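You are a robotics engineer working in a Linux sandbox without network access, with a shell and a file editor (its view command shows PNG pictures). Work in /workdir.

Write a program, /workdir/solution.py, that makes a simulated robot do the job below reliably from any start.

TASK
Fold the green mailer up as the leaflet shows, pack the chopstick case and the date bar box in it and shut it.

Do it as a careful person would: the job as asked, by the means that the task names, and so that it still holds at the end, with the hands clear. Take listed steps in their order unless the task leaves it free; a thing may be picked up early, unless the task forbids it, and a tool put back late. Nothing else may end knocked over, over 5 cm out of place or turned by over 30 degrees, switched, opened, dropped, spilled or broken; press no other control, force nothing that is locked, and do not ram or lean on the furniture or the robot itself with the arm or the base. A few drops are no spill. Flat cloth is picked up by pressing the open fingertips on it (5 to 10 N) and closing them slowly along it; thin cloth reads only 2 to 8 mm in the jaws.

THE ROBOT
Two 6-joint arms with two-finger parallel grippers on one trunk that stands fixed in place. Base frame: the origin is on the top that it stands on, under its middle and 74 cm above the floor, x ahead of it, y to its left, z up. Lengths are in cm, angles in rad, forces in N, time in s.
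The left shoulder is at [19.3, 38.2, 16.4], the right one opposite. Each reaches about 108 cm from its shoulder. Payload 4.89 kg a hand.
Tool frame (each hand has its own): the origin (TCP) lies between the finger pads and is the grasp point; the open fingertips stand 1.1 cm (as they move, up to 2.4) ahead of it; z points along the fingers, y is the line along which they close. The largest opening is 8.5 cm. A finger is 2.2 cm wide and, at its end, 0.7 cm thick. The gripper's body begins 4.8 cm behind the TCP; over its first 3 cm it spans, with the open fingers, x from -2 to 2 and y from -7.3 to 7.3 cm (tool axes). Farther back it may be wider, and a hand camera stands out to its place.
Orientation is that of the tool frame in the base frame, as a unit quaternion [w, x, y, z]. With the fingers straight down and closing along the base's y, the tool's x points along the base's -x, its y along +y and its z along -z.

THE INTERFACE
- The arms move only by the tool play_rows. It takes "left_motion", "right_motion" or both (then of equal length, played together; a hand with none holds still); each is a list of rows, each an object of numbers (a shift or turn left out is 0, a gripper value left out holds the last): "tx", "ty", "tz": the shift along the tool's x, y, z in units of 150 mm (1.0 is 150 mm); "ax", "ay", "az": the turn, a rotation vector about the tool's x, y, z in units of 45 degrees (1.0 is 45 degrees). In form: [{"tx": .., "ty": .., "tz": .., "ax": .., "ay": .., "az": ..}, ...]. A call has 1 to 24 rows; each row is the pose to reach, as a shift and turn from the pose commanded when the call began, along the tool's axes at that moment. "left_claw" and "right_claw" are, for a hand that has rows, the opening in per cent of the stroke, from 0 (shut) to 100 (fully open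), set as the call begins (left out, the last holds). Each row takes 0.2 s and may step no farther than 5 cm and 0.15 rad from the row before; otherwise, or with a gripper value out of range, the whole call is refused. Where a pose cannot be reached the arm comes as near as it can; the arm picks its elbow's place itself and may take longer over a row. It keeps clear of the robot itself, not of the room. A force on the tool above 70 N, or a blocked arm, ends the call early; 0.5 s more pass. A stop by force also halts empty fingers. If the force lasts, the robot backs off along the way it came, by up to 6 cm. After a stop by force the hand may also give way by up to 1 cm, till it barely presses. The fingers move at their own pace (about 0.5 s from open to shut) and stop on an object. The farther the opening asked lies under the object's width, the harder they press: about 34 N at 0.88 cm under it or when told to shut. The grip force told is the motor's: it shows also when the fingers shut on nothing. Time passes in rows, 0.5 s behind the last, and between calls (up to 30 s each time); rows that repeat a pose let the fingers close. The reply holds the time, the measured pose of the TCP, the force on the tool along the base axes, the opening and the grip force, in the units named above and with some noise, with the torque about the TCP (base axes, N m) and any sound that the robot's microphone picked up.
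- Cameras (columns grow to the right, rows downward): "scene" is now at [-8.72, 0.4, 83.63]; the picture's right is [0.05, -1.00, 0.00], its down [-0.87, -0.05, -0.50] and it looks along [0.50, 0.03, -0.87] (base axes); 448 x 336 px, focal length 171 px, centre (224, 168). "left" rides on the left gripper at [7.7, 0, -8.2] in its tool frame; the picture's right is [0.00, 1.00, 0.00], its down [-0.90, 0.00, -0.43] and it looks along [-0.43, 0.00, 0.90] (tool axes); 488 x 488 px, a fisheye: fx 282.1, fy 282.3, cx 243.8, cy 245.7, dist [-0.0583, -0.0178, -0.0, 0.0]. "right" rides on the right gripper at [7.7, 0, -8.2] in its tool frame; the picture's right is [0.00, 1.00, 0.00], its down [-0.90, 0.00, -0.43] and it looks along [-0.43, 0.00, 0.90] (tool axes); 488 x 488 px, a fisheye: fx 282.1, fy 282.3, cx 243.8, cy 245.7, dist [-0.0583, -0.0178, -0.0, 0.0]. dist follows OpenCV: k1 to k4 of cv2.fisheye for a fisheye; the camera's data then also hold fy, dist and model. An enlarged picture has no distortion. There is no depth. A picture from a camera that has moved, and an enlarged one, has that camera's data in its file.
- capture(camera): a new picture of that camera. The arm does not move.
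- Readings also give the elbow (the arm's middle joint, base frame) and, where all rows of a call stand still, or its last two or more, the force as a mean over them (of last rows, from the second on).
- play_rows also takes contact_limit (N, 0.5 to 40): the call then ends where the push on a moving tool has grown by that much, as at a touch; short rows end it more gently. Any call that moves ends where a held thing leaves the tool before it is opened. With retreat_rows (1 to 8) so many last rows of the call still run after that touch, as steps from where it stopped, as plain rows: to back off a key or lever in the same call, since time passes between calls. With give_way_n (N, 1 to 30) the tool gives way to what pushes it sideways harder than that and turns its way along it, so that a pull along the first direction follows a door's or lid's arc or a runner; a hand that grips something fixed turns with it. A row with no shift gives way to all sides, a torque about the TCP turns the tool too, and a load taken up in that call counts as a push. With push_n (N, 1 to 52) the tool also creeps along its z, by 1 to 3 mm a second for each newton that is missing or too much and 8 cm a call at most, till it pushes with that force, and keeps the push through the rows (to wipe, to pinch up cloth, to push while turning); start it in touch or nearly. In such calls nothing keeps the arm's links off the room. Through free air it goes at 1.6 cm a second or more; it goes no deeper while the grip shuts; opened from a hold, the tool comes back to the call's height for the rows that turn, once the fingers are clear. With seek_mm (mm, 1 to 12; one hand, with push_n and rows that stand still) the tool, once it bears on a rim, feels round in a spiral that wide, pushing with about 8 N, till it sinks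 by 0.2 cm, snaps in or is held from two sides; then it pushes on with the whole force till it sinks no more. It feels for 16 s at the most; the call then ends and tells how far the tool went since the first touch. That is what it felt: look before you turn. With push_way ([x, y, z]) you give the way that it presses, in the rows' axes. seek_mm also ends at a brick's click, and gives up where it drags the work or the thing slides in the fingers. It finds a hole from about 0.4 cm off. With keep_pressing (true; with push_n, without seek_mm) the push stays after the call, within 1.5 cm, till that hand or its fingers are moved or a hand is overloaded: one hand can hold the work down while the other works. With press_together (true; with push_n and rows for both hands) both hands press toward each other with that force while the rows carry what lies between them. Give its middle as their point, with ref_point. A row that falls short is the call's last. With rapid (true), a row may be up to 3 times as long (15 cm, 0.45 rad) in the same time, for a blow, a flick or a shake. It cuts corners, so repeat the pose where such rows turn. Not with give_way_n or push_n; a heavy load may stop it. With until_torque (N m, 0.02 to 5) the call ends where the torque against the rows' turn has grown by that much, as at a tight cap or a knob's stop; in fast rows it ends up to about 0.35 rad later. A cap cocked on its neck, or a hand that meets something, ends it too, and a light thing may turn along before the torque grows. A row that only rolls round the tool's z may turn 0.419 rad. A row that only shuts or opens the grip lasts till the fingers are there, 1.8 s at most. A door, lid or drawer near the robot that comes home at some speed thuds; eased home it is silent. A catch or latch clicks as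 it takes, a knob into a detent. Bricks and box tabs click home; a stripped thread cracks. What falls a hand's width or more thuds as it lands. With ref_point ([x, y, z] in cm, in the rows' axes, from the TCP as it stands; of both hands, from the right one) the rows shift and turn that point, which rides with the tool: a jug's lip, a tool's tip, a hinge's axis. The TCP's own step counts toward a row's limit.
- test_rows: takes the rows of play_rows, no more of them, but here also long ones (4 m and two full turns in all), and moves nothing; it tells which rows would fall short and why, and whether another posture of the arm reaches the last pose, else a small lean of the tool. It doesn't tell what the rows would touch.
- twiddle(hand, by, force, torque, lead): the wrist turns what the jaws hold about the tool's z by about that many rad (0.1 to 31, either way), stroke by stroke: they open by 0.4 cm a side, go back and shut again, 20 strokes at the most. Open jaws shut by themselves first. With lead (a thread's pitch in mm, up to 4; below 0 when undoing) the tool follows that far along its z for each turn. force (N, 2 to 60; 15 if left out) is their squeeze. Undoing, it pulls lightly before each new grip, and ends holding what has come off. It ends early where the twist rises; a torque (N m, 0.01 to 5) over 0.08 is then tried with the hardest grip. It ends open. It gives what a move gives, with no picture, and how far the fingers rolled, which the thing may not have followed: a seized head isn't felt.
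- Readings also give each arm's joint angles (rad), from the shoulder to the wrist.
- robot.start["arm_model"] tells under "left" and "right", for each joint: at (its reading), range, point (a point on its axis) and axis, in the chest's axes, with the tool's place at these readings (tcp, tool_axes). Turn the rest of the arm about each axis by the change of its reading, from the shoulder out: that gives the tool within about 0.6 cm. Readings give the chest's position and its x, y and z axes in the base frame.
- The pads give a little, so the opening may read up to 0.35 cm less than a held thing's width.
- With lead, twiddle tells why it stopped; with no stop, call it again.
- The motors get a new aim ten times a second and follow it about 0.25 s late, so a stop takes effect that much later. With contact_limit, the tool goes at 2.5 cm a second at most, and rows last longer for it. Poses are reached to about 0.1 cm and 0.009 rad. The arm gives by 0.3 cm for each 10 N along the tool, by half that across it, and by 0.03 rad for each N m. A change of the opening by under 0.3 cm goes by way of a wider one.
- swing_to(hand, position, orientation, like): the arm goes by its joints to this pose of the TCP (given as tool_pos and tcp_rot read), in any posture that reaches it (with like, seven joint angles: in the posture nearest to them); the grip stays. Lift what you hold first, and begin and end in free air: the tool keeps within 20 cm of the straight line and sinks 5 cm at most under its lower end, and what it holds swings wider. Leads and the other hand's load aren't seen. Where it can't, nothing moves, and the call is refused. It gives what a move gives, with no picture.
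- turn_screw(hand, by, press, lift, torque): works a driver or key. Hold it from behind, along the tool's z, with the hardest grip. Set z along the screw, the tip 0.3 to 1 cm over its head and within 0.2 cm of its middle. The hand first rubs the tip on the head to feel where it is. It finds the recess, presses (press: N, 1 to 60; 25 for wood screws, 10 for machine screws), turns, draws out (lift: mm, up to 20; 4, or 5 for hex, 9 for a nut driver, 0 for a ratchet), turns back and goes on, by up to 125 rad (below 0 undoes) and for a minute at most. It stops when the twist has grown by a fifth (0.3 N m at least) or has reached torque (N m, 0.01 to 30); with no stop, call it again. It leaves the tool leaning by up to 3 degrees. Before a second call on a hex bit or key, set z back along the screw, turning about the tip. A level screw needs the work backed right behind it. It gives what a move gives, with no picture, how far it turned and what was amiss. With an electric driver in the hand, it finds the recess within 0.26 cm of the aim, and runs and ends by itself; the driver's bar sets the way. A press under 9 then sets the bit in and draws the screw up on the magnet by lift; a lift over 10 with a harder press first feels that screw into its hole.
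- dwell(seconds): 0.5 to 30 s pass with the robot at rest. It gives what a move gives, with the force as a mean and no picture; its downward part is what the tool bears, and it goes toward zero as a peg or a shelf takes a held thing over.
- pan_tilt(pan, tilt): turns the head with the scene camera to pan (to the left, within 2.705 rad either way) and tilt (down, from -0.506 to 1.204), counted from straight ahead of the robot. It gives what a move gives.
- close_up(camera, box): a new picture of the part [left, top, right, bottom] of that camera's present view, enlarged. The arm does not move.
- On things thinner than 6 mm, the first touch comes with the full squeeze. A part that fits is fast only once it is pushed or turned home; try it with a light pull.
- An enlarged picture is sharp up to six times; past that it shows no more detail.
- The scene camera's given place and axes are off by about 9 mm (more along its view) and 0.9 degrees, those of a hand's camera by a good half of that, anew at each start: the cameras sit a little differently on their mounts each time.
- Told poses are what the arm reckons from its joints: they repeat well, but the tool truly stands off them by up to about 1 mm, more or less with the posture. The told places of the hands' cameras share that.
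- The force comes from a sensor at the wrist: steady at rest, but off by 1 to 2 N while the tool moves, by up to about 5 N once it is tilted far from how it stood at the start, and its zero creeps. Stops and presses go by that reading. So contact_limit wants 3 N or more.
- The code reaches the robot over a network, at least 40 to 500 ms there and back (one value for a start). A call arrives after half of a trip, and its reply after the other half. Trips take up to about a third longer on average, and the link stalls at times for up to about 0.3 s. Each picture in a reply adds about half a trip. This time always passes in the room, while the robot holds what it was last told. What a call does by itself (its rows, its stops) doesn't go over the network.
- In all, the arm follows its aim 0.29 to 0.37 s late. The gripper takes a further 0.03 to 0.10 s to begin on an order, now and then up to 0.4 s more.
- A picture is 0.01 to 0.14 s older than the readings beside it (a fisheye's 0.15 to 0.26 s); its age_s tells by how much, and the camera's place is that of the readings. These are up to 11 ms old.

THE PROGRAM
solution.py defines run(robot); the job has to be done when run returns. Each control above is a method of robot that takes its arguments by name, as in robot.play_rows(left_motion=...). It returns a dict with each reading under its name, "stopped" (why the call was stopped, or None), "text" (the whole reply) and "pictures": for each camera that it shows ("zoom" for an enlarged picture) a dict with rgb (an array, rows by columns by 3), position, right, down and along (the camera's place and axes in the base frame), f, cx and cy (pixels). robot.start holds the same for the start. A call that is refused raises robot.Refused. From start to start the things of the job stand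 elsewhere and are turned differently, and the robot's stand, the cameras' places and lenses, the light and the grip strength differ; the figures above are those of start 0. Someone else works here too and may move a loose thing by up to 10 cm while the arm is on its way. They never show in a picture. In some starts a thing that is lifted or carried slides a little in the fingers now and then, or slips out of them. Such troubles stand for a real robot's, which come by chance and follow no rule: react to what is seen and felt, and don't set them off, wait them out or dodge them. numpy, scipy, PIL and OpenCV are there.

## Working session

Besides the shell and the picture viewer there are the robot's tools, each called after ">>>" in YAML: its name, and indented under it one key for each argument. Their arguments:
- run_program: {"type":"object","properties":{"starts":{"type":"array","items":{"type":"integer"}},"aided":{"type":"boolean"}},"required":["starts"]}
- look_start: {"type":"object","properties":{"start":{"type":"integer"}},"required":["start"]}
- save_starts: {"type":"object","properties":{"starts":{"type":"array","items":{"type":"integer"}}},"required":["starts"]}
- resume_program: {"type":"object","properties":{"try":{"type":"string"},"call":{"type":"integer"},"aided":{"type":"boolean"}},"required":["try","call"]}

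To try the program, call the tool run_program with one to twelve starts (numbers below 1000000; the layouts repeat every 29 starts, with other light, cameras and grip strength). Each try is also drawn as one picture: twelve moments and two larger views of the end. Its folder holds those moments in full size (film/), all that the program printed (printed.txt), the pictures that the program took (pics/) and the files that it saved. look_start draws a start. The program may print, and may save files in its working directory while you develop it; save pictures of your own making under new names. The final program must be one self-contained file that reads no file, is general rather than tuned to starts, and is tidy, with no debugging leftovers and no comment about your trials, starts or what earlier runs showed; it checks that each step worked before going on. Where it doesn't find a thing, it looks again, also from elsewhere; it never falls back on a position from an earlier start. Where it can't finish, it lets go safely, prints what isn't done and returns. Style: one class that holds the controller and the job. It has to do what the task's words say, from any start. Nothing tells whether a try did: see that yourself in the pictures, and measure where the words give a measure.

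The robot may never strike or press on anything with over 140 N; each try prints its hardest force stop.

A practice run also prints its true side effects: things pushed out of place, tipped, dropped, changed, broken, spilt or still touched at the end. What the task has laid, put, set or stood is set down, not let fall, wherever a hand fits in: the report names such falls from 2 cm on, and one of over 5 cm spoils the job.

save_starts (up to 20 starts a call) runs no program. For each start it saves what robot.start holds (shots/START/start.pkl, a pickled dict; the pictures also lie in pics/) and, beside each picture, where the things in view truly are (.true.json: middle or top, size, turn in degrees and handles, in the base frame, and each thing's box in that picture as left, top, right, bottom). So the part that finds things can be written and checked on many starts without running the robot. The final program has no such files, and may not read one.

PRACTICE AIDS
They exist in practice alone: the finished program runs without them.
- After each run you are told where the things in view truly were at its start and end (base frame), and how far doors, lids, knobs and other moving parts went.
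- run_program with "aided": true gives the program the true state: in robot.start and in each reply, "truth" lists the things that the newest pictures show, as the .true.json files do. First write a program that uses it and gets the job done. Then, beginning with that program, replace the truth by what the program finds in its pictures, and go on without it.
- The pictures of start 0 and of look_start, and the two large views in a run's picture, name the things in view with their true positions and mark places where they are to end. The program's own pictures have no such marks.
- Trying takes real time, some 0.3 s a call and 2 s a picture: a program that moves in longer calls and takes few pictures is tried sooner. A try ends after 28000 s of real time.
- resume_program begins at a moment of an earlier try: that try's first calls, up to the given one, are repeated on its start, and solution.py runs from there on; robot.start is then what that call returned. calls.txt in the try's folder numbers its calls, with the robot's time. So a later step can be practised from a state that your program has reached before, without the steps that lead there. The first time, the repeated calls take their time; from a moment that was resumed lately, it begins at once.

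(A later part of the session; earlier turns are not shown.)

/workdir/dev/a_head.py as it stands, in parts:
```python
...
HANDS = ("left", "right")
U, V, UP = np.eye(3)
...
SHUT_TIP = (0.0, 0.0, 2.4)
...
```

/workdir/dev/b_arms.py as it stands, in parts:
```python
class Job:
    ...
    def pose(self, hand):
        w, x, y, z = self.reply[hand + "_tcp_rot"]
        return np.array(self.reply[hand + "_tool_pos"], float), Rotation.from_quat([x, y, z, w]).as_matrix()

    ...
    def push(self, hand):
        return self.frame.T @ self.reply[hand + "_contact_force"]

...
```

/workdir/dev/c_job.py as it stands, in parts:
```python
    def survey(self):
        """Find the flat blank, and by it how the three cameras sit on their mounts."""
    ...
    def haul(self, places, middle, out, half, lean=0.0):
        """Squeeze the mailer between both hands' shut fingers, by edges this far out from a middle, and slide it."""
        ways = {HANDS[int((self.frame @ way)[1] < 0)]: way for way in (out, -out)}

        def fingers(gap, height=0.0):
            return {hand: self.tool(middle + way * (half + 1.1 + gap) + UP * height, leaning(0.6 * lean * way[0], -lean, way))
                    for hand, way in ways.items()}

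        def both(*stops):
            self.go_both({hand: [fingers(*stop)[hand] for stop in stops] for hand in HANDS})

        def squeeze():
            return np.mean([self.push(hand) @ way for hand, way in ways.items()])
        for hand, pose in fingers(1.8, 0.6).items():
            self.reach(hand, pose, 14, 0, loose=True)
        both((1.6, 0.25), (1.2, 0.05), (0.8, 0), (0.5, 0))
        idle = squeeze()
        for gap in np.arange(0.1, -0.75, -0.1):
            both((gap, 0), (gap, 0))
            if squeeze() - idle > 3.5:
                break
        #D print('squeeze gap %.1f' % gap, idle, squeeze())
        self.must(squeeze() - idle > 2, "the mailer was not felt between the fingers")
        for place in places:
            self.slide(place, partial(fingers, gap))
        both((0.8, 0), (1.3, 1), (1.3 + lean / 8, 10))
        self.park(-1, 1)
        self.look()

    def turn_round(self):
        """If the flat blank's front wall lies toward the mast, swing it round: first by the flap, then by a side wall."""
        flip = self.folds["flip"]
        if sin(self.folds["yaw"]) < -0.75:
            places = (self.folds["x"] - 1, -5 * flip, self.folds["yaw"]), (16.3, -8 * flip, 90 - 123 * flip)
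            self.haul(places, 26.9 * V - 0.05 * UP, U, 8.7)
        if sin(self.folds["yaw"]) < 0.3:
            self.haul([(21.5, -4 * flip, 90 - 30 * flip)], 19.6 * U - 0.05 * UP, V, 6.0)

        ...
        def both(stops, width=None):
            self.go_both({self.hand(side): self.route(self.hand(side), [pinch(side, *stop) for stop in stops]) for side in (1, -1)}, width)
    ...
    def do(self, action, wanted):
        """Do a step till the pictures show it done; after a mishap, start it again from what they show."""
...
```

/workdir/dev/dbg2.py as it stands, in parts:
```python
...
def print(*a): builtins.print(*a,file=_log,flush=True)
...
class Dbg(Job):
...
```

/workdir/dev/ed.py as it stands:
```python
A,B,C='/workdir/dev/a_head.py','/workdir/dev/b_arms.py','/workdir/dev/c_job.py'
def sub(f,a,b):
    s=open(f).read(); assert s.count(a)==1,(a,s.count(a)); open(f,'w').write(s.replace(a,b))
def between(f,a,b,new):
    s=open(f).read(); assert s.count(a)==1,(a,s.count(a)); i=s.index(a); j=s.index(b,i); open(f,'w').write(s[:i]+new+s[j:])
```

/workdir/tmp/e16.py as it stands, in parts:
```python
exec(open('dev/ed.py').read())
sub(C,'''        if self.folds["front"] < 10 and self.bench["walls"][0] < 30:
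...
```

```bash
cd /workdir && sed -n 380,750p dev/c_job.py
```

```text
        self.wait(6)
        self.tilt(np.linspace(45, 1.5, 8))
        self.go(hand, [behind(angle) for angle in np.linspace(90, 52, 6)])
        out = shifted(self.aim[hand], self.frame @ U * 3)
        self.go(hand, [out, (out[0] + self.frame @ (U * 3 - V), self.tool((0, 0, 0), leaning(0, 8, U))[1])])
        self.park(1)
        self.slide(self.bench["walls"], lambda: self.handle(1.5))
        self.tilt([0])

    def against(self, crease, out, length, angle, camera=1):
        """The shut fingers, upright, against a panel that stands at this angle."""
        if angle <= 90:
            r, z = length * cos(angle), length * sin(angle) - 1
        else:
            r, z = (length - 1) * cos(angle), 0.15 + (length - 1) * sin(angle) - 0.3 * cos(angle)
        return self.tool(crease + out * (r + 0.15 * sin(angle) + 1.1) + UP * z, axes(DOWN, out * camera))

    def fold_front(self):
        """Fold the front wall well past upright, so that it stays up."""
        hand = self.hand(-1)

        def front(angle):
            return self.against(np.array([-6, -HALF_V, 0]), -V, WALL, angle, -1)
        self.hold_down(self.hand(1), 5, 3, -V, 6)
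        self.let_go(hand, 5, 7)
        self.reach(hand, front(22), 11, 0)
        self.go(hand, [front(angle) for angle in sweep(22, 144, 10)])
        self.folds["front"] = 82
        self.wait(8)
        self.go(hand, [front(angle) for angle in sweep(144, 60, 15)])
        self.park(-1)

    def fold_walls(self):
        self.turn_round()
        self.fetch(self.bench["walls"])
        if self.folds["back"] < 20:
            self.break_back()
        elif self.folds["back"] < 52:
            self.tilt(np.linspace(0, 30, 8))
        if self.folds["back"] < 52:
            self.fold_back()
        self.fold_front()

    # ---- ears and side walls

    def tuck_ear(self, side, end):
        """Sweep an ear (end: -1 front, +1 back) round its crease till it lies against its wall."""
        hand, turns = self.hand(side), [0, 30, 60, 90, 120, 145, 170]
        if end < 0:  # the wall's angle, where the finger meets the ear (out and up), and how the wrist leans (u and v)
            keys = [[84, 84, 84, 82, 76, 68, 64], [4.6] * 7, [2.6, 2.4, 1.9, 1.4, 1.4, 1.4, 1.4],
                    [0, 8, 15, 22, 25, 18, 10], [20, 20, 16, 5, -8, -18, -15]]
        else:
            keys = [[84, 84, 84, 80, 72, 62, 56], [5.2, 5, 4.8, 4.6, 4.6, 4.6, 4.6], [1.4] * 7,
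                    [27, 28, 28, 25, 25, 18, 10], [-20, -18, -14, -8, -10, -18, -15]]

        def finger(turn, gap=0.0):
            wall, radius, height, lean_u, lean_v = (np.interp(turn, turns, key) for key in keys)
            up, inward = np.array([0, end * cos(wall), sin(wall)]), np.array([0, -end * sin(wall), cos(wall)])
            back = side * U * sin(turn) - inward * cos(turn)
            point = np.array([10 * side, HALF_V * end, 0.15]) + radius * (side * U * cos(turn) + inward * sin(turn))
            point += up * max(height - point[2], 0.3) / up[2]
            R = leaning(side * lean_u, end * lean_v, side * U)
            return self.tool(point + back * (0.15 + 1.1 * abs(back @ R[:, 0]) + 0.75 * abs(back @ R[:, 1]) + gap), R)
        if end > 0:
            self.reach(hand, self.tool((18.5 * side, 10.8, 2), leaning(10 * side, -20, side * U)), 12, 0)
            self.go(hand, [shifted(finger(0, 3.4), UP * 0.6), finger(0, 1)])
        else:
            self.reach(hand, finger(0, 2.6), 12, 0)
        self.go(hand, [finger(0, 1)] + [finger(turn) for turn in np.linspace(0, 160, 14)])
        self.folds["front ear" if end < 0 else "back ear", side] = 90
        self.wait(3)
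        R = leaning(side * 12, 0, side * U)
        self.go(hand, [finger(145)] + [self.tool((u * side, v * end, z), R) for u, v, z in ((5.4, 1.8, 2), (4.4, 0.5, 2), (5.5, 0, 9))])

    def steady(self, side):
        """Pin the mailer with this side's hand: by that side's wall if it is built, else by the floor."""
        self.settle(self.bench["walls"])
        if self.folds["inner", side] > 60 and self.folds["outer", side] > 75:
            self.pinch_side(side)
            self.go(self.hand(side), [self.side_pinch(side, -depth) for depth in (0.25, 0.5, 0.7)])
        else:
            self.hold_down(self.hand(side), 6.5 * side, 0, side * U, 7, 22)
        #D self.f(self.hand(side), 'steady')

    def tuck_ears(self, side):
        self.steady(-side)
        for end, name in ((1, "back ear"), (-1, "front ear")):
            if self.folds[name, side] < 70:
                self.tuck_ear(side, end)
        self.park(side)

    def raise_side(self, side):
        """Break the creases of a side's inner and outer wall, so that both stand up a little."""
        hand, out = self.hand(side), side * U
        self.steady(-side)
        if self.folds["inner", side] < 60:
            if self.folds["inner", side] < 10:
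                self.pry(hand, 17.72 * out, out, 6.6, 9, 12)
            else:
                self.reach(hand, self.against(17.72 * out - V, out, 7.2, 10), 12, 0)
            self.go(hand, [self.against(17.72 * out - V, out, 6.6, angle) for angle in np.linspace(18, 180, 18)])
            self.folds.update({("top", side): 11, ("inner", side): 84})
            self.wait(3)
            self.go(hand, [self.against(17.72 * out - V, out, 6.6, angle) for angle in np.linspace(180, 70, 6)])
        if self.folds["outer", side] < 10:
            self.pry(hand, HALF_U * out, out, 7.5, 7, 0 if self.aim[hand][0][2] < 12 else 12)
        else:
            self.reach(hand, self.against(HALF_U * out - V, out, 8.5, 12), 14, 0)
        self.go(hand, [self.against(HALF_U * out - V, out, 7.4, angle) for angle in np.linspace(20, 89, 8)])
        self.folds["outer", side] = 46
        self.wait(2)
        self.go(hand, [self.tool(out * 19 + UP * 6.5, axes(DOWN, out))])
        if self.folds["outer", -side] < 75:
            self.nudge_front(side)
        self.park(side)

    def nudge_front(self, side):
        """Set the front wall upright again."""
        def at(v):
            return self.tool((6 * side, v - 1.25, 4.6), axes(DOWN, -V))
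        self.reach(self.hand(side), at(-10.2), 12, 0)
        self.go(self.hand(side), [at(v) for v in (-9, -8, -7.2, -6.6, -6.2, -6.2, -6.2, -6.2, -6.2, -7, -8)])
        self.folds["front"] = 83

    def hold_back_wall(self, side):
        """Pinch a back ear, raise the back wall by it and pin the mailer down with it."""
        def ear(wall, back=0.0):
            up, inward = np.array([0, cos(wall), sin(wall)]), np.array([0, -sin(wall), cos(wall)])
            R = leaning(0, 76 - wall, -V)
            return self.tool(np.array([10 * side, HALF_V, 0.15]) + 4.0 * inward + 0.15 * up - back * R[:, 2], R)
        self.settle(self.bench["walls"])
        hand, rest = self.hand(side), self.folds["back"]
        self.reach(hand, ear(rest, 7), 14, 3, loose=True)
        self.go(hand, [ear(rest, 3.5), ear(rest)])
        self.pinch(hand, "the back ear")
        self.go(hand, [ear(wall) for wall in sweep(rest, 86, 4.2)] + [ear(86, -d) for d in (0.3, 0.6, 0.9)])
        #D self.f(hand, 'ear up')
        self.folds["back"] = 87

    def straddle(self, side, u, z, lean, width, forward=16):
        """The open jaws across a side wall, by the outer finger's tip."""
        R = spin(U, forward) @ leaning(side * lean, 0, -V)
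        return self.tool((side * u, 2.7, z), R, tip(width) + V * side * np.sign(R[0, 1]) * width / 2)

    def press_tabs(self, side):
        """Shut the jaws on a side wall, lean them forward and bear on its top. Whether both tabs have clicked home."""
        hand, straddle = self.hand(side), partial(self.straddle, side)
        for width in (3.9, 2.9, 1.9, 1.0):
            self.go(hand, [straddle(10.55, 3.6, 0, width)], max(width - 1, 0))
        #D self.f(hand, 'shut')
        self.folds["top", side] = 30
        leans = [straddle(10.9, z, 0, 1.8, lean) for z, lean in ((3.6, 16), (3.6, 16), (3.5, 25), (3.3, 34), (3.1, 42))]
        self.go(hand, leans, 1.8)
        self.go(hand, [straddle(10.5, 3.1, 0, 1, 42)] * 3, 0.9)
        z = 3.0
        for width in (0.9,) * 6 + (1.4, 0, 1.4, 0.9):
            z -= np.clip(GIVE * (53 - self.push(hand)[2]), -0.3, 0.45)
            self.play({hand: [straddle(10.5, z, 0, 1, 42)] * 3}, width)
            if self.heard.count("click") > 1:
                #D self.f(hand, 'pushed %.1f %s' % (z, self.heard))
                return True
        #D self.f(hand, 'NOCLICK %.1f %s' % (z, self.heard)); self.tell()
        self.go(hand, [straddle(10.5, z, 0, 1, 42) for z in (2.0, 2.6)])
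        self.go(hand, leans[::-1], 1.8)
        self.go(hand, [straddle(10.75, 3.6, 0, width) for width in (2.8, 3.9, 4.9)], 4.9)
        return False

    def roll_side(self, side):
        """Raise a side wall, roll its inner wall over the ears and press its two tabs home."""
        hand, straddle = self.hand(side), partial(self.straddle, side)
        if self.folds["back"] < 80 or self.folds["outer", -side] < 75:
            self.hold_back_wall(-side)
        else:
            self.steady(-side)
        start = (17.2, 3.4, 10) if self.folds["top", side] < 20 else (15.4, 3.4, 3)
        self.reach(hand, straddle(*start, STROKE), 16, STROKE)
        rising = [straddle(HALF_U + 5.7 * cos(a) + 0.15 * sin(a), 0.15 + 5.7 * sin(a), 14, STROKE) for a in (35, 45, 55, 65, 75, 83)]
        self.go(hand, rising + [straddle(10.85, 6.1, 30, STROKE)])
        for width in (7.3, 6.1, 4.9):
            self.go(hand, [straddle(10.85, 6.1, 30, width)], width)
        self.go(hand, [straddle(10.75, z, lean, 4.9) for z, lean in ((6.0, 24), (5.8, 18), (5.4, 12), (4.8, 7), (4.2, 3), (3.6, 0))])
        locked = any(self.press_tabs(side) for _ in range(3))
        self.let_go(hand, 2.5 if locked else STROKE)
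        self.let_go(self.hand(-side))
        self.must(locked, "a side wall's tabs have not clicked home")
        self.folds.update({("outer", side): 90, ("top", side): 85, ("inner", side): 95, "front": 85})

    # ---- the lid

    @staticmethod
    def on_lid(shut, u, along, out=0.0):
        """A point by the lid, along it from its crease and out from its inner face, and those two ways."""
        way, inward = np.array([0, -sin(shut), cos(shut)]), np.array([0, -cos(shut), -sin(shut)])
        return np.array([u, HALF_V + 0.15, WALL + 0.15]) + along * way + out * inward, way, inward

    def side_pinch(self, side, back=0.0):
        R = leaning(0, -24, -V)
        return self.tool(np.array([10 * side, -1.5, 4.2]) - back * R[:, 2], R)

    def pinch_side(self, side):
        hand = self.hand(side)
        self.reach(hand, self.side_pinch(side, 5.2), 14, 3.5, loose=True)
        self.go(hand, [self.side_pinch(side)])
        self.pinch(hand, "a side wall", 3 * CARD)

    def fold_flap(self):
        """Crease the tuck flap while the other hand holds a side wall."""
        holder, hand, rest = self.hand(1), self.hand(-1), self.folds["back"] + self.folds["lid"] - 90

        def pinch(flap, radius=1.7):
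            way = self.on_lid(flap + rest, 0, 0)[1]
            return self.tool(self.on_lid(rest, -4, LID)[0] + radius * way, axes(-way, -U))
        self.settle(self.bench["walls"])
        self.pinch_side(1)
        self.slide(self.bench["flap"], lambda: {holder: self.side_pinch(1)})
        start = self.folds["flap"]
        self.reach(hand, pinch(start, 7.5), 29, 5)
        self.go(hand, [pinch(start)])
        self.pinch(hand, "the flap")
        self.go(hand, [pinch(flap) for flap in sweep(start, 100, 6)])
        self.folds["flap"] = 54
        self.wait(2)
        self.go(hand, [pinch(flap) for flap in np.linspace(100, 55, 8)])
        self.let_go(hand, 3)
        self.park(-1)
        self.slide(self.bench["wings"], lambda: {holder: self.side_pinch(1)})
        self.let_go(holder, 3.5)

    def fold_wings(self):
        """Crease the lid by its wings, fold them in, and lower them between the side walls."""
        def pinch(side, turn, shut, back=0.0):
            root, way, inward = self.on_lid(shut, 9.2 * side, 7.8)
            wing = side * U * cos(turn) + inward * sin(turn)
            R = axes(-way * cos(32) - wing * sin(32), -wing)
            return self.tool(root + 2.8 * wing - back * R[:, 2], R)

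        def both(stops, width=None):
            self.go_both({self.hand(side): self.route(self.hand(side), [pinch(side, *stop) for stop in stops]) for side in (1, -1)}, width)
        rest = self.folds["back"] + self.folds["lid"] - 90
        if rest < 20:
            self.settle(self.bench["wings"])
        turns = {side: self.folds["wing", side] for side in (1, -1)}
        for side, turn in turns.items():
            self.reach(self.hand(side), pinch(side, turn, rest, 5.5), 20, 4, loose=side > 0)
        self.go_both({self.hand(side): [pinch(side, turn, rest)] for side, turn in turns.items()})
        self.go_both({hand: [self.aim[hand]] * 3 for hand in HANDS}, 0)
        for hand in HANDS:
            self.note_load(hand, "a wing", CARD)
        if rest < 30:
            both([(0, shut) for shut in sweep(rest, 40, 6)])
            self.slide(self.bench["lid"], lambda: {self.hand(side): pinch(side, 0, 40) for side in (1, -1)})
            both([(0, shut) for shut in sweep(40, 72, 6)])
            #D self.f('left', 'creased'); self.f('right'); self.tell()
            self.folds["lid"] = 42
            self.wait(3)
            both([(0, shut) for shut in sweep(72, 30, 7)] + [(turn, np.interp(turn, [0, 40], [30, 18])) for turn in sweep(0, 96, 6)])
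        else:
            self.go_both({self.hand(side): [pinch(side, turn, shut) for shut in sweep(rest, 18, 5)] for side, turn in turns.items()})
            both([(turn, 18) for turn in sweep(max(turns.values()), 96, 6)])
        #D self.f('left', 'wings in'); self.f('right'); self.tell()
        self.folds.update({("wing", 1): 87, ("wing", -1): 87})
        both([(96, shut) for shut in sweep(18, 36, 5)] + [(94, 40), (94, 43)])
        self.wait(2)
        #D self.f('left', 'lid down'); self.f('right'); self.tell()
        both([(94, 43)] * 3, 1.8)
        both([(94, 43, back) for back in (2, 4, 6)])
        self.go_both({self.hand(side): [shifted(self.aim[self.hand(side)], self.frame @ U * 7 * side)] for side in (1, -1)})

    def tuck_flap(self):
        """Lead the flap in behind the front wall, press the lid shut and square the walls; the other hand backs the mailer."""
        backer, hand, width = self.hand(1), self.hand(-1), 5.0
        self.settle(self.bench["last"])
        rest = self.folds["lid"]

        def astride(lid, flap, gap=0.0):
            """One fingertip on the lid and the other on the flap, with the crease between them."""
            crease, way, _ = self.on_lid(lid, 0, LID + 0.15 * sin(flap / 2) / cos(flap / 2), -0.15)
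            behind = np.interp(flap, [53, 90, 113], [2, 3, 5])
            ahead = np.sqrt(width ** 2 - (behind * sin(flap)) ** 2) - behind * cos(flap)
            a, b = crease - behind * way, crease + ahead * self.on_lid(lid + flap, 0, 0)[1]
            return self.tool((a + b) / 2, axes(np.cross(U, b - a), -U), tip(width) + UP * gap)

        def backing(u, gap, z):
            return self.tool((u, HALF_V + 1.4 + gap, z), leaning(35, 0, V))
        self.reach(backer, backing(2, 1.8, 5), 24, 0, loose=True)
        self.go(backer, [backing(2, 0, 5)])
        self.reach(hand, astride(rest - 10, 50, 2), 23, width)
        if rest < 75:
            low = max(48, rest + 3)
            self.go(hand, [astride(lid, 52) for lid in sweep(rest - 10, low, 4)] + [astride(low, flap) for flap in sweep(52, 113, 7)])
            #D self.f(hand, 'flap'); self.tell()
            self.go(hand, [astride(lid, 113) for lid in sweep(low, 71, 3.3)])
            self.go(hand, [astride(np.interp(flap, [50, 113], [78, 71]), flap) for flap in np.linspace(113, -10, 16)])
        else:
            self.go(hand, [astride(rest - 10, -10, 1), astride(rest, -10)])
        self.folds.update({"lid": 90, "flap": 89, "back": 91})
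        idle = self.push(hand)[2]
        for lids in ((82, 86, 89), (91,), (93,), (95,)):
            self.go(hand, [astride(lid, -10) for lid in lids])
            if self.push(hand)[2] - idle > 5:
                break
        #D self.f(hand, 'press')
        self.wait(4)
        self.go(hand, [astride(lid, -10) for lid in (88, 80, 70)])
        front = partial(self.against, -3 * U - HALF_V * V, -V, WALL, camera=-1)
        self.reach(hand, front(65), 12, 0)
        self.go_both({hand: [front(angle) for angle in (72, 79, 85, 89, 91, 91, 91)],
                      backer: [backing(2, gap, 5) for gap in (0, 0, 0, -0.1, -0.2, -0.3, -0.3)]})
        #D self.f(hand, 'square'); self.f(backer); self.tell()
        self.go_both({hand: [front(85), front(65)], backer: [backing(2, 0.5, 5), backing(2, 2.5, 6), backing(7, 2.5, 14)]})
        self.park(-1)

    # ---- the job

    def steps(self):
        """Each step's name, its action, and the least angle that some creases must show after it."""
        yield "clear the bench", self.clear_bench, {}
        yield "fold up the front and the back wall", self.fold_walls, {"back": 52, "front": 70}
        for side in (1, -1):
            yield "fold in two ears", partial(self.tuck_ears, side), {("back ear", side): 70, ("front ear", side): 70}
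        for side in (-1, 1):
            yield "crease a side wall", partial(self.raise_side, side), {("outer", side): 30, ("inner", side): 60}
            yield "roll a side wall over its ears", partial(self.roll_side, side), {("outer", side): 80}
        yield "pack " + self.bar.name, self.pack_bar, {}
        yield "pack " + self.case.name, partial(self.pack, self.case, -1.5, 5), {}
        yield "fold the flap", self.fold_flap, {"lid": -20, "flap": 35}
        yield "fold in the wings", self.fold_wings, {"lid": 28, ("wing", 1): 72, ("wing", -1): 72}
        yield "shut the lid", self.tuck_flap, {"lid": 82, "flap": 70}

    def do(self, action, wanted):
        """Do a step till the pictures show it done; after a mishap, start it again from what they show."""
        creases, self.heard = list(dict.fromkeys(["back", "front", *wanted])), ""

        def folded():
            return all(self.folds[crease] > least for crease, least in wanted.items())
        for _ in range(4):
            try:
                action()
                self.park(1, -1)
                left_at = dict(self.folds)
                self.look(*creases)
                for crease in creases:  # card only springs back
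                    self.folds[crease] = min(self.folds[crease], left_at[crease] + 4)
                if folded():
                    return
            except (Trouble, self.robot.Refused) as trouble:
                print("Starting a step again:", trouble)
                #D self.troubled(trouble)
                self.clear()
                self.look(*creases)
                self.park(1, -1)
        self.must(wanted and folded(), "a step failed again and again")

    def work(self):
        todo = list(self.steps())
        try:
            self.survey()
            while todo:
                self.do(*todo[0][1:])
                del todo[0]
        except (Trouble, self.robot.Refused) as trouble:
            print("Stopped because %s. Not done: %s." % (trouble, "; ".join(name for name, _, _ in todo)))
            #D self.troubled(trouble)
            self.clear()


def run(robot):
    Job(robot).work()
```

```bash
cd /workdir && cat dev/a_head.py; cat dev/mk.sh; cat dev/brief.sh; cat tmp/full.txt; cat dev/build.py
```

```text
"""Fold the green mailer, pack the chopstick case and the date bar box in it, and shut it.

Lengths are in cm. The mailer's own frame has u along its length, v toward its lid and z up from the table;
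a side is +1 or -1 along u. That frame may be flipped along u, which mirrors the whole job and swaps the hands.
Creases are named by the panel that they carry, and their angles are in degrees.
"""
from functools import partial
from types import SimpleNamespace

import cv2
import numpy as np
from scipy.ndimage import map_coordinates
from scipy.optimize import least_squares
from scipy.spatial.transform import Rotation

HANDS = ("left", "right")
U, V, UP = np.eye(3)
DOWN = -UP
PLACE = ("x", "y", "yaw")

STROKE = 8.5
SHUT_TIP = (0.0, 0.0, 2.4)
GIVE = 0.035  # cm that the arm yields for each newton
CLEAR_OF_FOOT = 34.0  # a hand in transit keeps so far from its arm's foot
ELBOW_BACK = -21.0  # the elbows stay ahead of this, clear of the wall behind
SIDE_ROOM = 60.0  # and the wrists within this to either side
ROLL_RANGE = 2.92

CARD = 0.3
HALF_U, HALF_V, WALL, LID = 10.33, 6.4, 6.7, 12.5
LOOKOUTS = (((40, 35, 24), (-0.5, 0.12, -0.87)),  # where the left hand looks for the items from, and its fingers' way
            ((38, 22, 24), (-0.5, 0, -0.87)),
            ((40, 38, 26), (-0.4, 0.45, -0.8)))
PACK_LEAN = 25

Trouble = RuntimeError


# ---- geometry

def unit(v):
    v = np.asarray(v, float)
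    return v / np.linalg.norm(v)


def spin(axis, degrees):
    return cv2.Rodrigues(unit(axis) * np.radians(degrees))[0]


def rotvec(R):
    return Rotation.from_matrix(R).as_rotvec()


def sin(degrees):
    return np.sin(np.radians(degrees))


def cos(degrees):
    return np.cos(np.radians(degrees))


def wrap(degrees, period=360):
    return (degrees + period / 2) % period - period / 2


def sweep(a, b, step):
    return np.linspace(a, b, int(np.ceil(abs(b - a) / step)) + 1)


def axes(z, x):
    """Tool axes with the fingers along z and the camera's side as near to x as can be."""
    z = unit(z)
    x = unit(np.asarray(x, float) - z * np.dot(x, z))
    return np.column_stack([x, np.cross(z, x), z])


def leaning(u, v, camera):
    """Tool axes with the wrist leaning by these degrees toward u and v."""
    return axes([-sin(u) / cos(u), -sin(v) / cos(v), -1], camera)


def tip(width):
    """The point between the fingertips at this opening, in the tool's frame."""
    return np.array([0, 0, 1.1 + 0.94 * (np.sqrt(5.706 ** 2 - (width / 2 - 0.51) ** 2) - 4.3)])


def shifted(pose, by):
    return pose[0] + by, pose[1]


def line(a, b, step=4.8, turn=0.14, long_way=False):
    """Poses from a (left out) to b; the tool may roll the long way round its own z."""
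    tilt = np.cross(a[1][:, 2], b[1][:, 2])
    size = np.arctan2(np.linalg.norm(tilt), a[1][:, 2] @ b[1][:, 2])
    tilt = tilt / (np.linalg.norm(tilt) + 1e-12) * size
    rest = (cv2.Rodrigues(tilt)[0] @ a[1]).T @ b[1]
    roll = np.arctan2(rest[1, 0], rest[0, 0])
    if long_way:
        roll -= 2 * np.pi * np.sign(roll)
    n = int(max(1, np.ceil(max(np.linalg.norm(b[0] - a[0]) / step, np.hypot(size, roll) / turn) - 1e-6)))
    return [(a[0] + (b[0] - a[0]) * t, cv2.Rodrigues(tilt * t)[0] @ a[1] @ cv2.Rodrigues(UP * roll * t)[0])
            for t in np.arange(1, n + 1) / n]


# ---- the things: hinged plates of one colour

def mirrored(half):
    return half + [(-u, v) for u, v in half[::-1]]


def make_thing(name, colour, thickness, panels, **more):
    """panels: name -> (parent, a point of its crease, the crease's axis, its outline when flat), parents first."""
    rims = {}
    for key, (_, _, _, outline) in panels.items():
        corners = np.array(outline, float)
        rims[key] = np.vstack([np.linspace(a, b, int(np.linalg.norm(b - a) / 0.8) + 2)[:-1]
                               for a, b in zip(corners, np.roll(corners, -1, 0))])
    state = {**dict.fromkeys([*PLACE, "z", *panels], 0.0), "flip": 1.0}
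    return SimpleNamespace(name=name, colour=colour, thickness=thickness, panels=panels, rims=rims, state=state, **more)


def make_item(name, colour, length, width, height):
    body = None, (0, 0), U, mirrored([(length / 2, -width / 2), (length / 2, width / 2)])
    return make_thing(name, colour, height, {"body": body}, length=length, width=width, side=0)


def make_mailer():
    panels = {
        "base": (None, (0, 0), U, mirrored([(10.33, -6.4), (10.33, 6.4)])),
        "front": ("base", (0, -6.4), -U, mirrored([(0.01, -12.1), (0.8, -12.45), (1.1, -13.1), (10, -13.1), (10, -6.4)])),
        "back": ("base", (0, 6.4), U, mirrored([(10, 6.4), (10, 13.1)])),
        "lid": ("back", (0, 13.1), U, mirrored([(9.2, 13.1), (9.2, 25.6)])),
        "flap": ("lid", (0, 25.6), U, mirrored([(8.7, 25.6), (8.7, 29.8), (8.1, 31.1), (6.7, 31.7)]))}
    ear = [(10, 6.75), (15.95, 6.75), (15.95, 11.4), (13.5, 12.7), (10, 12.95)]
    wing = [(9.2, 13.35), (11.2, 14.25), (12.6, 15.45), (13.9, 17.1), (14.9, 18.8), (14.9, 23), (9.2, 25)]
    for side in (1, -1):
        for name, parent, outline in (
                ("front ear", "front", [(u, -v) for u, v in ear]),
                ("back ear", "back", ear),
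                ("wing", "lid", wing),
                ("outer", "base", [(10.33, -6.55), (17.03, -6.55), (17.03, 6.55), (10.33, 6.55)]),
                ("top", ("outer", side), [(17.03, -6.1), (17.72, -6.1), (17.72, 6.1), (17.03, 6.1)]),
                ("inner", ("top", side), [(17.72, -6.1), (24.27, -5.85), (24.27, 5.85), (17.72, 6.1)])):
            panels[name, side] = parent, (outline[0][0] * side, 0), -V * side, [(u * side, v) for u, v in outline]
    return make_thing("the mailer", "green", CARD, panels)


def frame_of(state):
    return spin(UP, state["yaw"]) * [state["flip"], 1, 1]


def plates(thing, state, marks=None):
    """Each plate's rim (or other marks on it), on its lower and on its upper face, in the base frame."""
    frames, faces = {None: (frame_of(state), np.array([state["x"], state["y"], state["z"]]))}, []
    for name, (parent, crease, axis, _) in thing.panels.items():
        (R, t), turn = frames[parent], spin(axis, state[name])
        crease = np.array([*crease, thing.thickness / 2])
        R, t = frames[name] = R @ turn, t + R @ (crease - turn @ crease)
        lower = (marks or thing.rims)[name] @ R[:, :2].T + t
        faces.append(np.array([lower, lower + R[:, 2] * thing.thickness]))
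    return faces


def points_of(thing):
    return np.hstack(plates(thing, thing.state))[1]


# ---- pictures

def project(view, points, mounts):
    """Pixels of points; mounts tells how far each camera is shifted and turned from its told place."""
    fix = np.array([mounts[view["camera"], k] for k in range(6)])
    seen = (points - view["position"]) @ np.array([view["right"], view["down"], view["along"]]).T
    x, y, z = np.moveaxis((seen - fix[:3]) @ cv2.Rodrigues(np.radians(fix[3:]))[0], -1, 0)
    if view.get("model") == "fisheye":
        radius = np.hypot(x, y) + 1e-9
        angle = np.minimum(np.arctan2(radius, z), 1.4)
        scale = angle * np.polyval([*view["dist"][::-1], 1], angle ** 2) / radius
    else:
        scale = 1 / np.maximum(z, 1.0)
    return np.stack([view["f"] * x * scale + view["cx"], view.get("fy", view["f"]) * y * scale + view["cy"]], -1) - 0.5


def shades(view, colour):
    """How much each pixel has of a thing's colour, and of the ground behind that thing, from 0 to 1."""
    if "shades" not in view:
        r, g, b = np.moveaxis(cv2.GaussianBlur(np.float32(view["rgb"]), (0, 0), 0.7), -1, 0)
        cool, warm = (g - r) / (g + r + 12), (g - b) / (g + b + 12)
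        light = np.percentile(g, 85)
        view["shades"] = {name: np.float32(np.clip(value, 0, 1)) for name, value in (
            ("green", (cool + 0.01) / 0.11 * (warm > 0.01) * (g > 0.05 * light)),
            ("red", (-cool - 0.17) / 0.14 * (warm < 0.3)),
            ("yellow", (warm - 0.24) / 0.11 * (cool > -0.22) * (cool < 0.03)),
            ("wood", (cool < -0.025) & (cool > -0.2) & (warm > 0.04) & (warm < 0.3) & (g > 0.3 * light)))}
    own, wood, green = (view["shades"][name] for name in (colour, "wood", "green"))
    return own, wood if colour == "green" else np.maximum(wood, green)


def pick(image, pixels):
    return map_coordinates(image, [pixels[..., 1], pixels[..., 0]], order=1)


def silhouette(view, outlines, fine=1):
    """The mask of plates whose rims lie at these pixels, so many times finer than the picture."""
    mask = np.zeros(np.array(view["rgb"].shape[:2]) * fine, np.uint8)
    for pixels in outlines:
        lower, upper = np.int32((np.clip(pixels, -3000, 3000) * fine + (fine - 1) / 2) * 16)
        for polygon in (lower, upper, *np.stack([lower, upper, np.roll(upper, 1, 0), np.roll(lower, 1, 0)], 1)):
            cv2.fillPoly(mask, [polygon], 1, shift=4)
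    return mask


def outline_marks(view, faces, mounts):
    """The rim points that lie on the thing's outline in a picture: their numbers, pixels and outward ways."""
    outlines = [project(view, face, mounts) for face in faces]
    mask, normals = silhouette(view, outlines, 3), []
    for pixels in outlines:
        ahead = np.roll(pixels, -1, 1) - pixels
        ahead /= np.linalg.norm(ahead, axis=2, keepdims=True) + 1e-9
        straight = (ahead * np.roll(ahead, 1, 1)).sum(2, keepdims=True) > 0.95
        normals.append(ahead[..., ::-1] * [1, -1] * straight)
    spots, normals = np.hstack(outlines).reshape(-1, 2), np.hstack(normals).reshape(-1, 2)
    free = [np.all([pick(mask, 3 * (spots + way * d * normals) + 1) == 0 for d in (0.9, 2.5, 4)], 0) for way in (1, -1)]
    inside = np.all((spots > 4) & (spots < np.array(view["rgb"].shape[1::-1]) - 5), 1)
    which = np.flatnonzero((free[0] != free[1]) & inside)
    return which, spots[which], (normals * np.where(free[0], 1, -1)[:, None])[which]


def find_edges(view, colour, spots, normals, reach):
    """Along each normal: whether the colour gives way to the ground, where, and whether the picture denies it."""
    steps = np.arange(-reach - 3, reach + 4)
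    own, ground = (pick(image, spots[:, None] + steps[:, None] * normals[:, None]) for image in shades(view, colour))
    drop = np.minimum(own[:, 1:-5] - own[:, 5:-1], np.maximum(ground[:, 5:-1], ground[:, 6:]))
    drop *= (own[:, 2:-4] >= 0.5) & (own[:, 3:-3] < 0.5)
    best = np.argmax(np.minimum(drop, 0.6) - 0.2 * abs(steps[3:-3]) / reach, 1)
    rows = np.arange(len(spots))
    inner, outer = own[rows, best + 2], own[rows, best + 3]
    offsets = steps[best + 2] + (inner - 0.5) / np.maximum(inner - outer, 1e-3)
    found = drop[rows, best] > 0.5
    denied = ~found & ((own.min(1) > 0.5) | (ground.min(1) > 0.5))
    return found, spots + offsets[:, None] * normals, denied


cd /workdir; python3 dev/build.py debug; date +%T
cd /workdir; date +%T; for D in $(ls -d runs/${1}_*/); do echo "== $D $(grep -E '^-- ' $D/log.txt | tail -1)"; grep -E -A${3:-0} "^(TROUBLE|FAILED|GLANCE|Starting|Stopped|STOP)|LOST|!!" $D/log.txt | grep -v -E "^--$|left the tool|!! heard" | sed -e 's/: /:/g' -e "s/'//g" -e 's/, /,/g' -e 's/  */ /g' -e 's/\[ /[/g' -e 's/ \]/]/g' | cut -c1-${2:-170} | head -${4:-8}; done
def main(b,robot): b.work()
import re,sys,ast
src=''.join(open('/workdir/dev/'+f).read() for f in ('a_head.py','b_arms.py','c_job.py'))
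def final(): return re.sub(r'(?m)^ *#D .*\n','',src)
def debug(): return re.sub(r'(?m)^( *)#D ',r'\1',src)
if __name__=='__main__':
    out=final() if sys.argv[1]=='final' else debug()+open('/workdir/dev/dbg2.py').read()+sys.stdin.read()
    ast.parse(out); open('/workdir/solution.py','w').write(out); print(len(out.splitlines()),'lines')
```

```bash
cd /workdir && ls runs | tail -15; D=$(ls -d runs/047_*83*/); ls $D; cat $D/log.txt | cut -c1-400 | head -60; cat dev/dbg2.py
```

```text
045_start52
045_start54
046_start41
047_start60
047_start67
047_start68
047_start69
047_start71
047_start72
047_start73
047_start78
047_start80
047_start81
047_start83
047_start84
calls.txt
film
film.png
item02.pkl
item03.pkl
item04.pkl
item05.pkl
log.txt
look01.pkl
look06.pkl
look07.pkl
look08.pkl
look09.pkl
look10.pkl
look11.pkl
pics
printed.txt
solution.py
state_0.txt
state_1.txt
LOOK1 t=18 12.0 18.3 260.1 err [-0.28 -0.11]-0.9 ag 0.93  [(207, 0), (112, 8), (269, 5)]  
-- 0 done t=18.4
ITEM2 t=24 yellow find 1.00 28.9 -9.0 169 err -0.04 0.32 -0.9 [(59, 0), (0, 0), (36, 0)]
  plan yellow right [ 0.98 -0.19] 25 0
ITEM3 t=30 yellow hover 1.00 28.7 -9.2 169 err -0.25 0.13 -0.8 [(36, 0)]
ITEM4 t=44 yellow find 1.00 29.0 -34.7 -0 err -0.25 0.39 -0.4 [(34, 0), (0, 0), (44, 0)]
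  plan yellow right [ 1.   -0.01] 25 0
ITEM5 t=48 red find 1.00 28.3 48.6 1 err 0.28 -0.08 -0.7 [(22, 13), (44, 0), (0, 0)]
  plan red left [1.   0.02] 25 0
LOOK6 t=58 12.0 18.3 260.2 err [-0.29 -0.18]-0.8 ag 0.93  [(326, 25), (178, 1), (145, 2)] front:1/ back:0/-0 
-- 1 done t=58.0
squeeze gap -0.1 1.420202122345791 5.9670435590205155
STOP stopped in row 7 (right hand): the force on the tool passed its limit at 70 N (the readings are from after the
Starting a step again: a move of both hands was cut short
TROUBLE t=78 ['fold_walls:1027', 'turn_round:914', 'haul:904', 'slide:875', 'go_both:394', 'must:265']
 l [-9.8 26.9 -0. ] F [-0. -0.  0.] w 0.0
 r [ 9.9 26.8 -0. ] F [-1.  0. -0.] w 0.0
  t=78 err [0.4  0.19]1.1  
LOOK7 t=89 11.0 -4.9 267.4 err [-0.23 -0.39]-0.6 ag 0.98  [(356, 1), (167, 3), (227, 2)] front:-0/ back:0/0 
squeeze gap -0.1 0.7716179503177228 5.720991070143201
STOP stopped in row 9 (right hand): the force on the tool passed its limit at 70 N (the readings are from after the
Starting a step again: a move of both hands was cut short
TROUBLE t=108 ['fold_walls:1027', 'turn_round:914', 'haul:904', 'slide:875', 'go_both:394', 'must:265']
 l [-9.6 26.9 -0. ] F [0. 0. 0.] w 0.0
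 r [10.1 26.8 -0. ] F [-1.  1.  2.] w 0.0
  t=108 err [-0.25 -0.19]0.1  
LOOK8 t=118 10.9 -5.9 280.3 err [-0.31 -0.42]-0.7 ag 0.98  [(369, 4), (174, 3), (200, 0)] front:-0/ back:1/-0 
squeeze gap -0.2 0.7018644902486597 7.2445410093607485
LOOK9 t=149 16.0 -7.6 325.8 err [-0.35 -0.16]-1.2 ag 0.97  [(391, 0), (156, 4), (119, 4)]  
squeeze gap -0.1 0.7671370617923288 4.957854264348414
STOP stopped in row 8 (right hand): the force on the tool passed its limit at 70 N (the readings are from after the
Starting a step again: a move of both hands was cut short
TROUBLE t=166 ['fold_walls:1027', 'turn_round:916', 'haul:904', 'slide:875', 'go_both:394', 'must:265']
 l [19.5  7.3 -0. ] F [-0.  1.  0.] w 0.0
 r [19.7 -6.9 -0. ] F [-0. -0.  0.] w 0.0
  t=166 err [-0.18 -0.18]0.0  
LOOK10 t=177 16.0 -7.2 334.9 err [-0.44 -0.12]-1.1 ag 0.90  [(391, 0), (163, 18), (191, 7)] front:-0/0 back:1/ c [-12.9  55.7   1. ] 27
squeeze gap -0.1 -0.08768742913116591 4.068872124297922
STOP stopped in row 4 (right hand): the force on the tool passed its limit at 70 N (the readings are from after the
Starting a step again: a move of both hands was cut short
TROUBLE t=195 ['fold_walls:1027', 'turn_round:916', 'haul:904', 'slide:875', 'go_both:394', 'must:265']
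 l [19.7  6.9  0. ] F [-0.  0.  0.] w 0.0
 r [19.4 -7.4 -0. ] F [0. 0. 0.] w 0.0
  t=195 err [-0.21 -0.02]1.2  c [-10.7  56.    1. ] 24
LOOK11 t=206 15.9 -7.2 335.6 err [-0.44 -0.07]-1.4 ag 0.90  [(388, 0), (160, 17), (181, 6)] front:-1/0 back:1/ c [-12.1  55.9   1. ] 26
Stopped because a step failed again and again. Not done: fold up the front and the back wall; fold in two ears; fold in two ears; crease a side wall; roll a side wall over its ears; crease a side wall; roll a side wall over its ears; pack the date bar box; pack the chopstick case; fold the flap; fold in the wings; shut the lid.
TROUBLE t=210 ['do:1387', 'do:1345', 'must:265']
 l [12.1 25.2 16.6] F [-0.  0. -0.] w 0.0
 r [26.9 -7.5 16.6] F [ 0.  1. -0.] w 0.0
  t=210 err [-0.44 -0.07]-1.4  c [-12.1  55.9   1. ] 26
END t=219

import os, builtins, pickle, traceback
np.set_printoptions(precision=2,suppress=True,linewidth=220)
_log=open('log.txt','w')
def print(*a): builtins.print(*a,file=_log,flush=True)
START=int(os.getcwd().split('start')[-1].split('_')[0]) if 'start' in os.getcwd() else -1
NAMES={'front':'front wall','back':'back wall','lid':'lid','flap':'tuck flap'}
for _s,_n in ((1,'right'),(-1,'left')):
    for _k,_v in (('front ear','front ear'),('back ear','back ear'),('wing','lid wing'),('outer','outer wall'),('top','wall top'),('inner','inner wall')): NAMES[_k,_s]=_n+' '+_v
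def short(k): return k if isinstance(k,str) else ''.join(w[0] for w in k[0].split())+'+-'[k[1]<0]
class Dbg(Job):
    aided=False; keep=True
    def __init__(s,robot,resume=None):
        s.aided='truth' in robot.start
        if resume:
            robot.start.update(robot.dwell(seconds=0.5)); robot.start.setdefault('pictures',{'scene':None}); robot.start['pictures'].setdefault('scene',None); robot.start['arm_model']=resume['model']
        super().__init__(robot); s.T={}; s.n=0; s.calls=0
        s.resume=resume; s.k=0; s.upto=99
        if resume:
            s.mounts=resume['mounts']; s.folds.update(resume['folds']); s.head=s.snap('scene'); s.bar.state.update(resume['bar']); s.case.state.update(resume['case'])
            s.far_edge=resume['front']; s.bench=resume['benches']; s.k=resume['k']; s.bar.side,s.case.side=resume['sides']
    def survey(s):
        if not s.resume: super().survey(); s.save()
    def steps(s): return list(super().steps())[s.k:s.upto]
    def do(s,action,wanted):
        super().do(action,wanted); s.k+=1; s.save()
    def save(s):
        fl=lambda d:{k:float(v) for k,v in d.items()}
        print('-- %d done t=%.1f'%(s.k,s.reply['clock']))
        open('state_%d.txt'%s.k,'w').write(repr(dict(model=s.model,mounts=fl(s.mounts),folds=fl(s.folds),front=float(s.far_edge),bar=fl(s.bar.state),case=fl(s.case.state),k=s.k,sides=(s.bar.side,s.case.side),
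            benches={k:tuple(map(float,b)) for k,b in s.bench.items()})))
    def glanced(s,agreed,moved):
        if agreed<0.8 or moved>0.5: print('GLANCE t=%.0f ag %.2f moved %.1f'%(s.reply['clock'],agreed,moved),s.merr(),s.counts,' '.join('%s:%.0f/%.0f'%(short(k),s.folds[k],v) for k,v in s.true().items() if abs(v-s.folds[k])>7))
    def troubled(s,e):
        print('TROUBLE t=%.0f'%s.reply['clock'],[f.name+':%d'%f.lineno for f in traceback.extract_tb(e.__traceback__)][1:]); s.f('left'); s.f('right'); s.tell()
    def note(s,stopped,short):
        if stopped and 'changed by as much' not in stopped: print('STOP',stopped[:110])
        known=('clock','stopped','text','pictures','truth','chest','head pan','left_','right_','left joints','right joints')
        for k,v in s.reply.items():
            if not k.startswith(known+('stops so far','hardest press')): print('  !!',k[:60],str(v)[:160])
    def got(s,r):
        if s.reply['clock']!=getattr(s,'tT',None): s.T={}
        s.tT=s.reply['clock']; s.T.update({t['name'].replace('green mailer ',''):t for t in r.get('truth',[])})
    def true(s): return {k:s.T[n]['now'] for k,n in NAMES.items() if n in s.T and 'now' in s.T[n]}
    def merr(s):
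        m=s.T.get('green mailer')
        return 'err %s%s'%((s.local(np.array(m['centre']))[:2]*-1).round(2),'%.1f'%wrap(s.folds['yaw']-m['yaw'])+(' tilt %d'%m['tilt'] if m['tilt'] else '')) if m else ''
    def its(s): return ' '.join('%s %s %d%s'%(n[0],s.local(np.array(t['centre'])).round(1),wrap(t['yaw']-s.folds['yaw'],180),' tilt%d'%t['tilt'] if t.get('tilt') else '') for n,t in s.T.items() if n in ('chopstick case','date bar box') and np.abs(s.local(np.array(t['centre'])))[0]<14)
    def tell(s,cam='scene'):
        if not s.aided or QUIET: return
        s.snap(cam); print('  t=%.0f'%s.reply['clock'],s.merr(),' '.join('%s:%.0f'%(short(k),v) for k,v in s.true().items() if abs(v-s.folds[k])>4),s.its())
    def dump(s,kind,**d):
        s.n+=1
        if s.keep:
            d['views']=[{k:v for k,v in x.items() if k!='shades'} for x in d['views']]
            pickle.dump(dict(d,mounts=s.mounts,T=s.T,folds=dict(s.folds)),open('%s%02d.pkl'%(kind,s.n),'wb'))
    def looked(s,views,believed,creases,agreed,lost):
        s.dump('look',views=views,believed=dict(believed),creases=creases); tr=s.true()
        print('LOOK%d t=%.0f'%(s.n,s.reply['clock']),'%.1f %.1f %.1f'%tuple(s.folds[k] for k in PLACE),s.merr(),'ag %.2f'%agreed,'LOST'*lost,s.counts[-3:],' '.join('%s:%.0f/%s'%(short(k),s.folds[k],'%.0f'%tr[k] if k in tr else '') for k in NAMES if k in creases or abs(tr.get(k,s.folds[k])-s.folds[k])>5),s.its())
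    def found(s,item,views,tag):
        s.dump('item',views=views,item=item.name,state=dict(item.state)); t=s.T.get(item.name[4:]); st=item.state
        print('ITEM%d t=%.0f'%(s.n,s.reply['clock']),item.colour,tag,'%.1f %.1f %.0f'%(st['x'],st['y'],st['yaw']),'err %.2f %.2f %.1f'%(st['x']-t['centre'][0],st['y']-t['centre'][1],wrap(st['yaw']-t['yaw'],180)) if t else '',s.counts)
    def f(s,h,tag=''):
        p,R=s.pose(h); w=s.opening(h)
        print(tag,h[0],s.local(p+R@tip(w)).round(1),'F',s.push(h).round(0),'w',w)
QUIET=False
def run(robot):
    b=Dbg(robot,RESUME)
    try: main(b,robot); print('END t=%.0f'%b.reply['clock'])
    except Exception as e:
        print('FAILED',repr(e),[f.name+':%d'%f.lineno for f in traceback.extract_tb(e.__traceback__)][1:]); b.f('left'); b.f('right'); b.tell()
RESUME=None
```

```bash
cd /workdir && D=runs/047_start83; grep -n -i -B3 -A1 "70 N\|stopped" $D/calls.txt | cut -c1-420 | head -60; cat $D/printed.txt | head; python3 - <<'E'
import json
from PIL import Image
im=Image.open('/workdir/runs/047_start83/film.png'); print(im.size)
E
```

```text
(1280, 1000)
```

View /workdir/runs/047_start83/film.png

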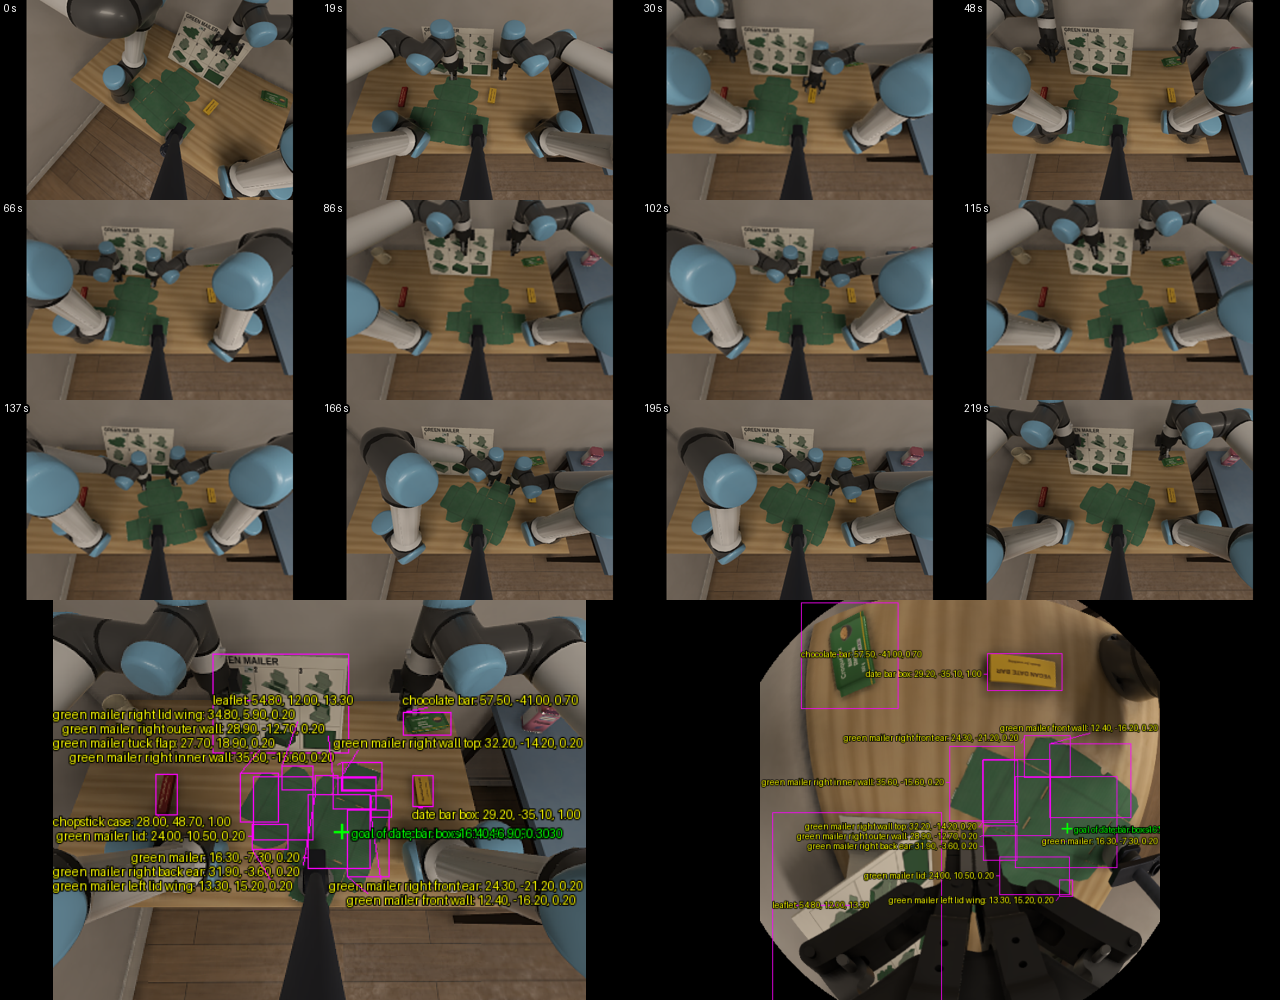

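```bash
cd /workdir && cp dev/c_job.py tmp/c_job_047.py && cp dev/b_arms.py tmp/b_arms_047.py && python3 - <<'E'
exec(open('dev/ed.py').read())
sub(C,"""        both((1.6, 0.25), (1.2, 0.05), (0.8, 0), (0.5, 0))
""","""        #D self.feel_table(both, middle)
        both((1.6, 0.25), (1.2, 0.05), (0.8, 0), (0.5, 0))
""")
sub(C,"""        both((0.8, 0), (1.3, 1), (1.3 + lean / 8, 10))
""","""        #D print('after', self.push('left'), self.push('right'), squeeze() - idle); both((0.8, 0), (1.6, 0.3)); self.feel_table(both, middle)
        both((0.8, 0), (1.3, 1), (1.3 + lean / 8, 10))
""")
sub(C,"26.9 * V - 0.05 * UP","26.9 * V + 0.08 * UP")
sub(C,"19.6 * U - 0.05 * UP","19.6 * U + 0.08 * UP")
E
cat > tmp/pB.txt <<'E'
def feel_table(s,both,middle):
    out=[]
    for z in (0.4,0.0,-0.15,-0.3):
        both(*[(1.6,z-middle[2])]*3); out.append([z]+[round(float(s.push(h)[2]),1) for h in HANDS]+[round(float((s.pose(h)[0]+s.pose(h)[1]@np.array(SHUT_TIP))[2]),2) for h in HANDS])
    print('TABLE',out)
    both((1.6,0.3))
Dbg.feel_table=feel_table
def main(b,robot):
    b.survey(); b.do(b.clear_bench,{}); b.do(b.turn_round,{})
E
bash dev/mk.sh < tmp/pB.txt
```

```text
1444 lines
00:32:59
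```

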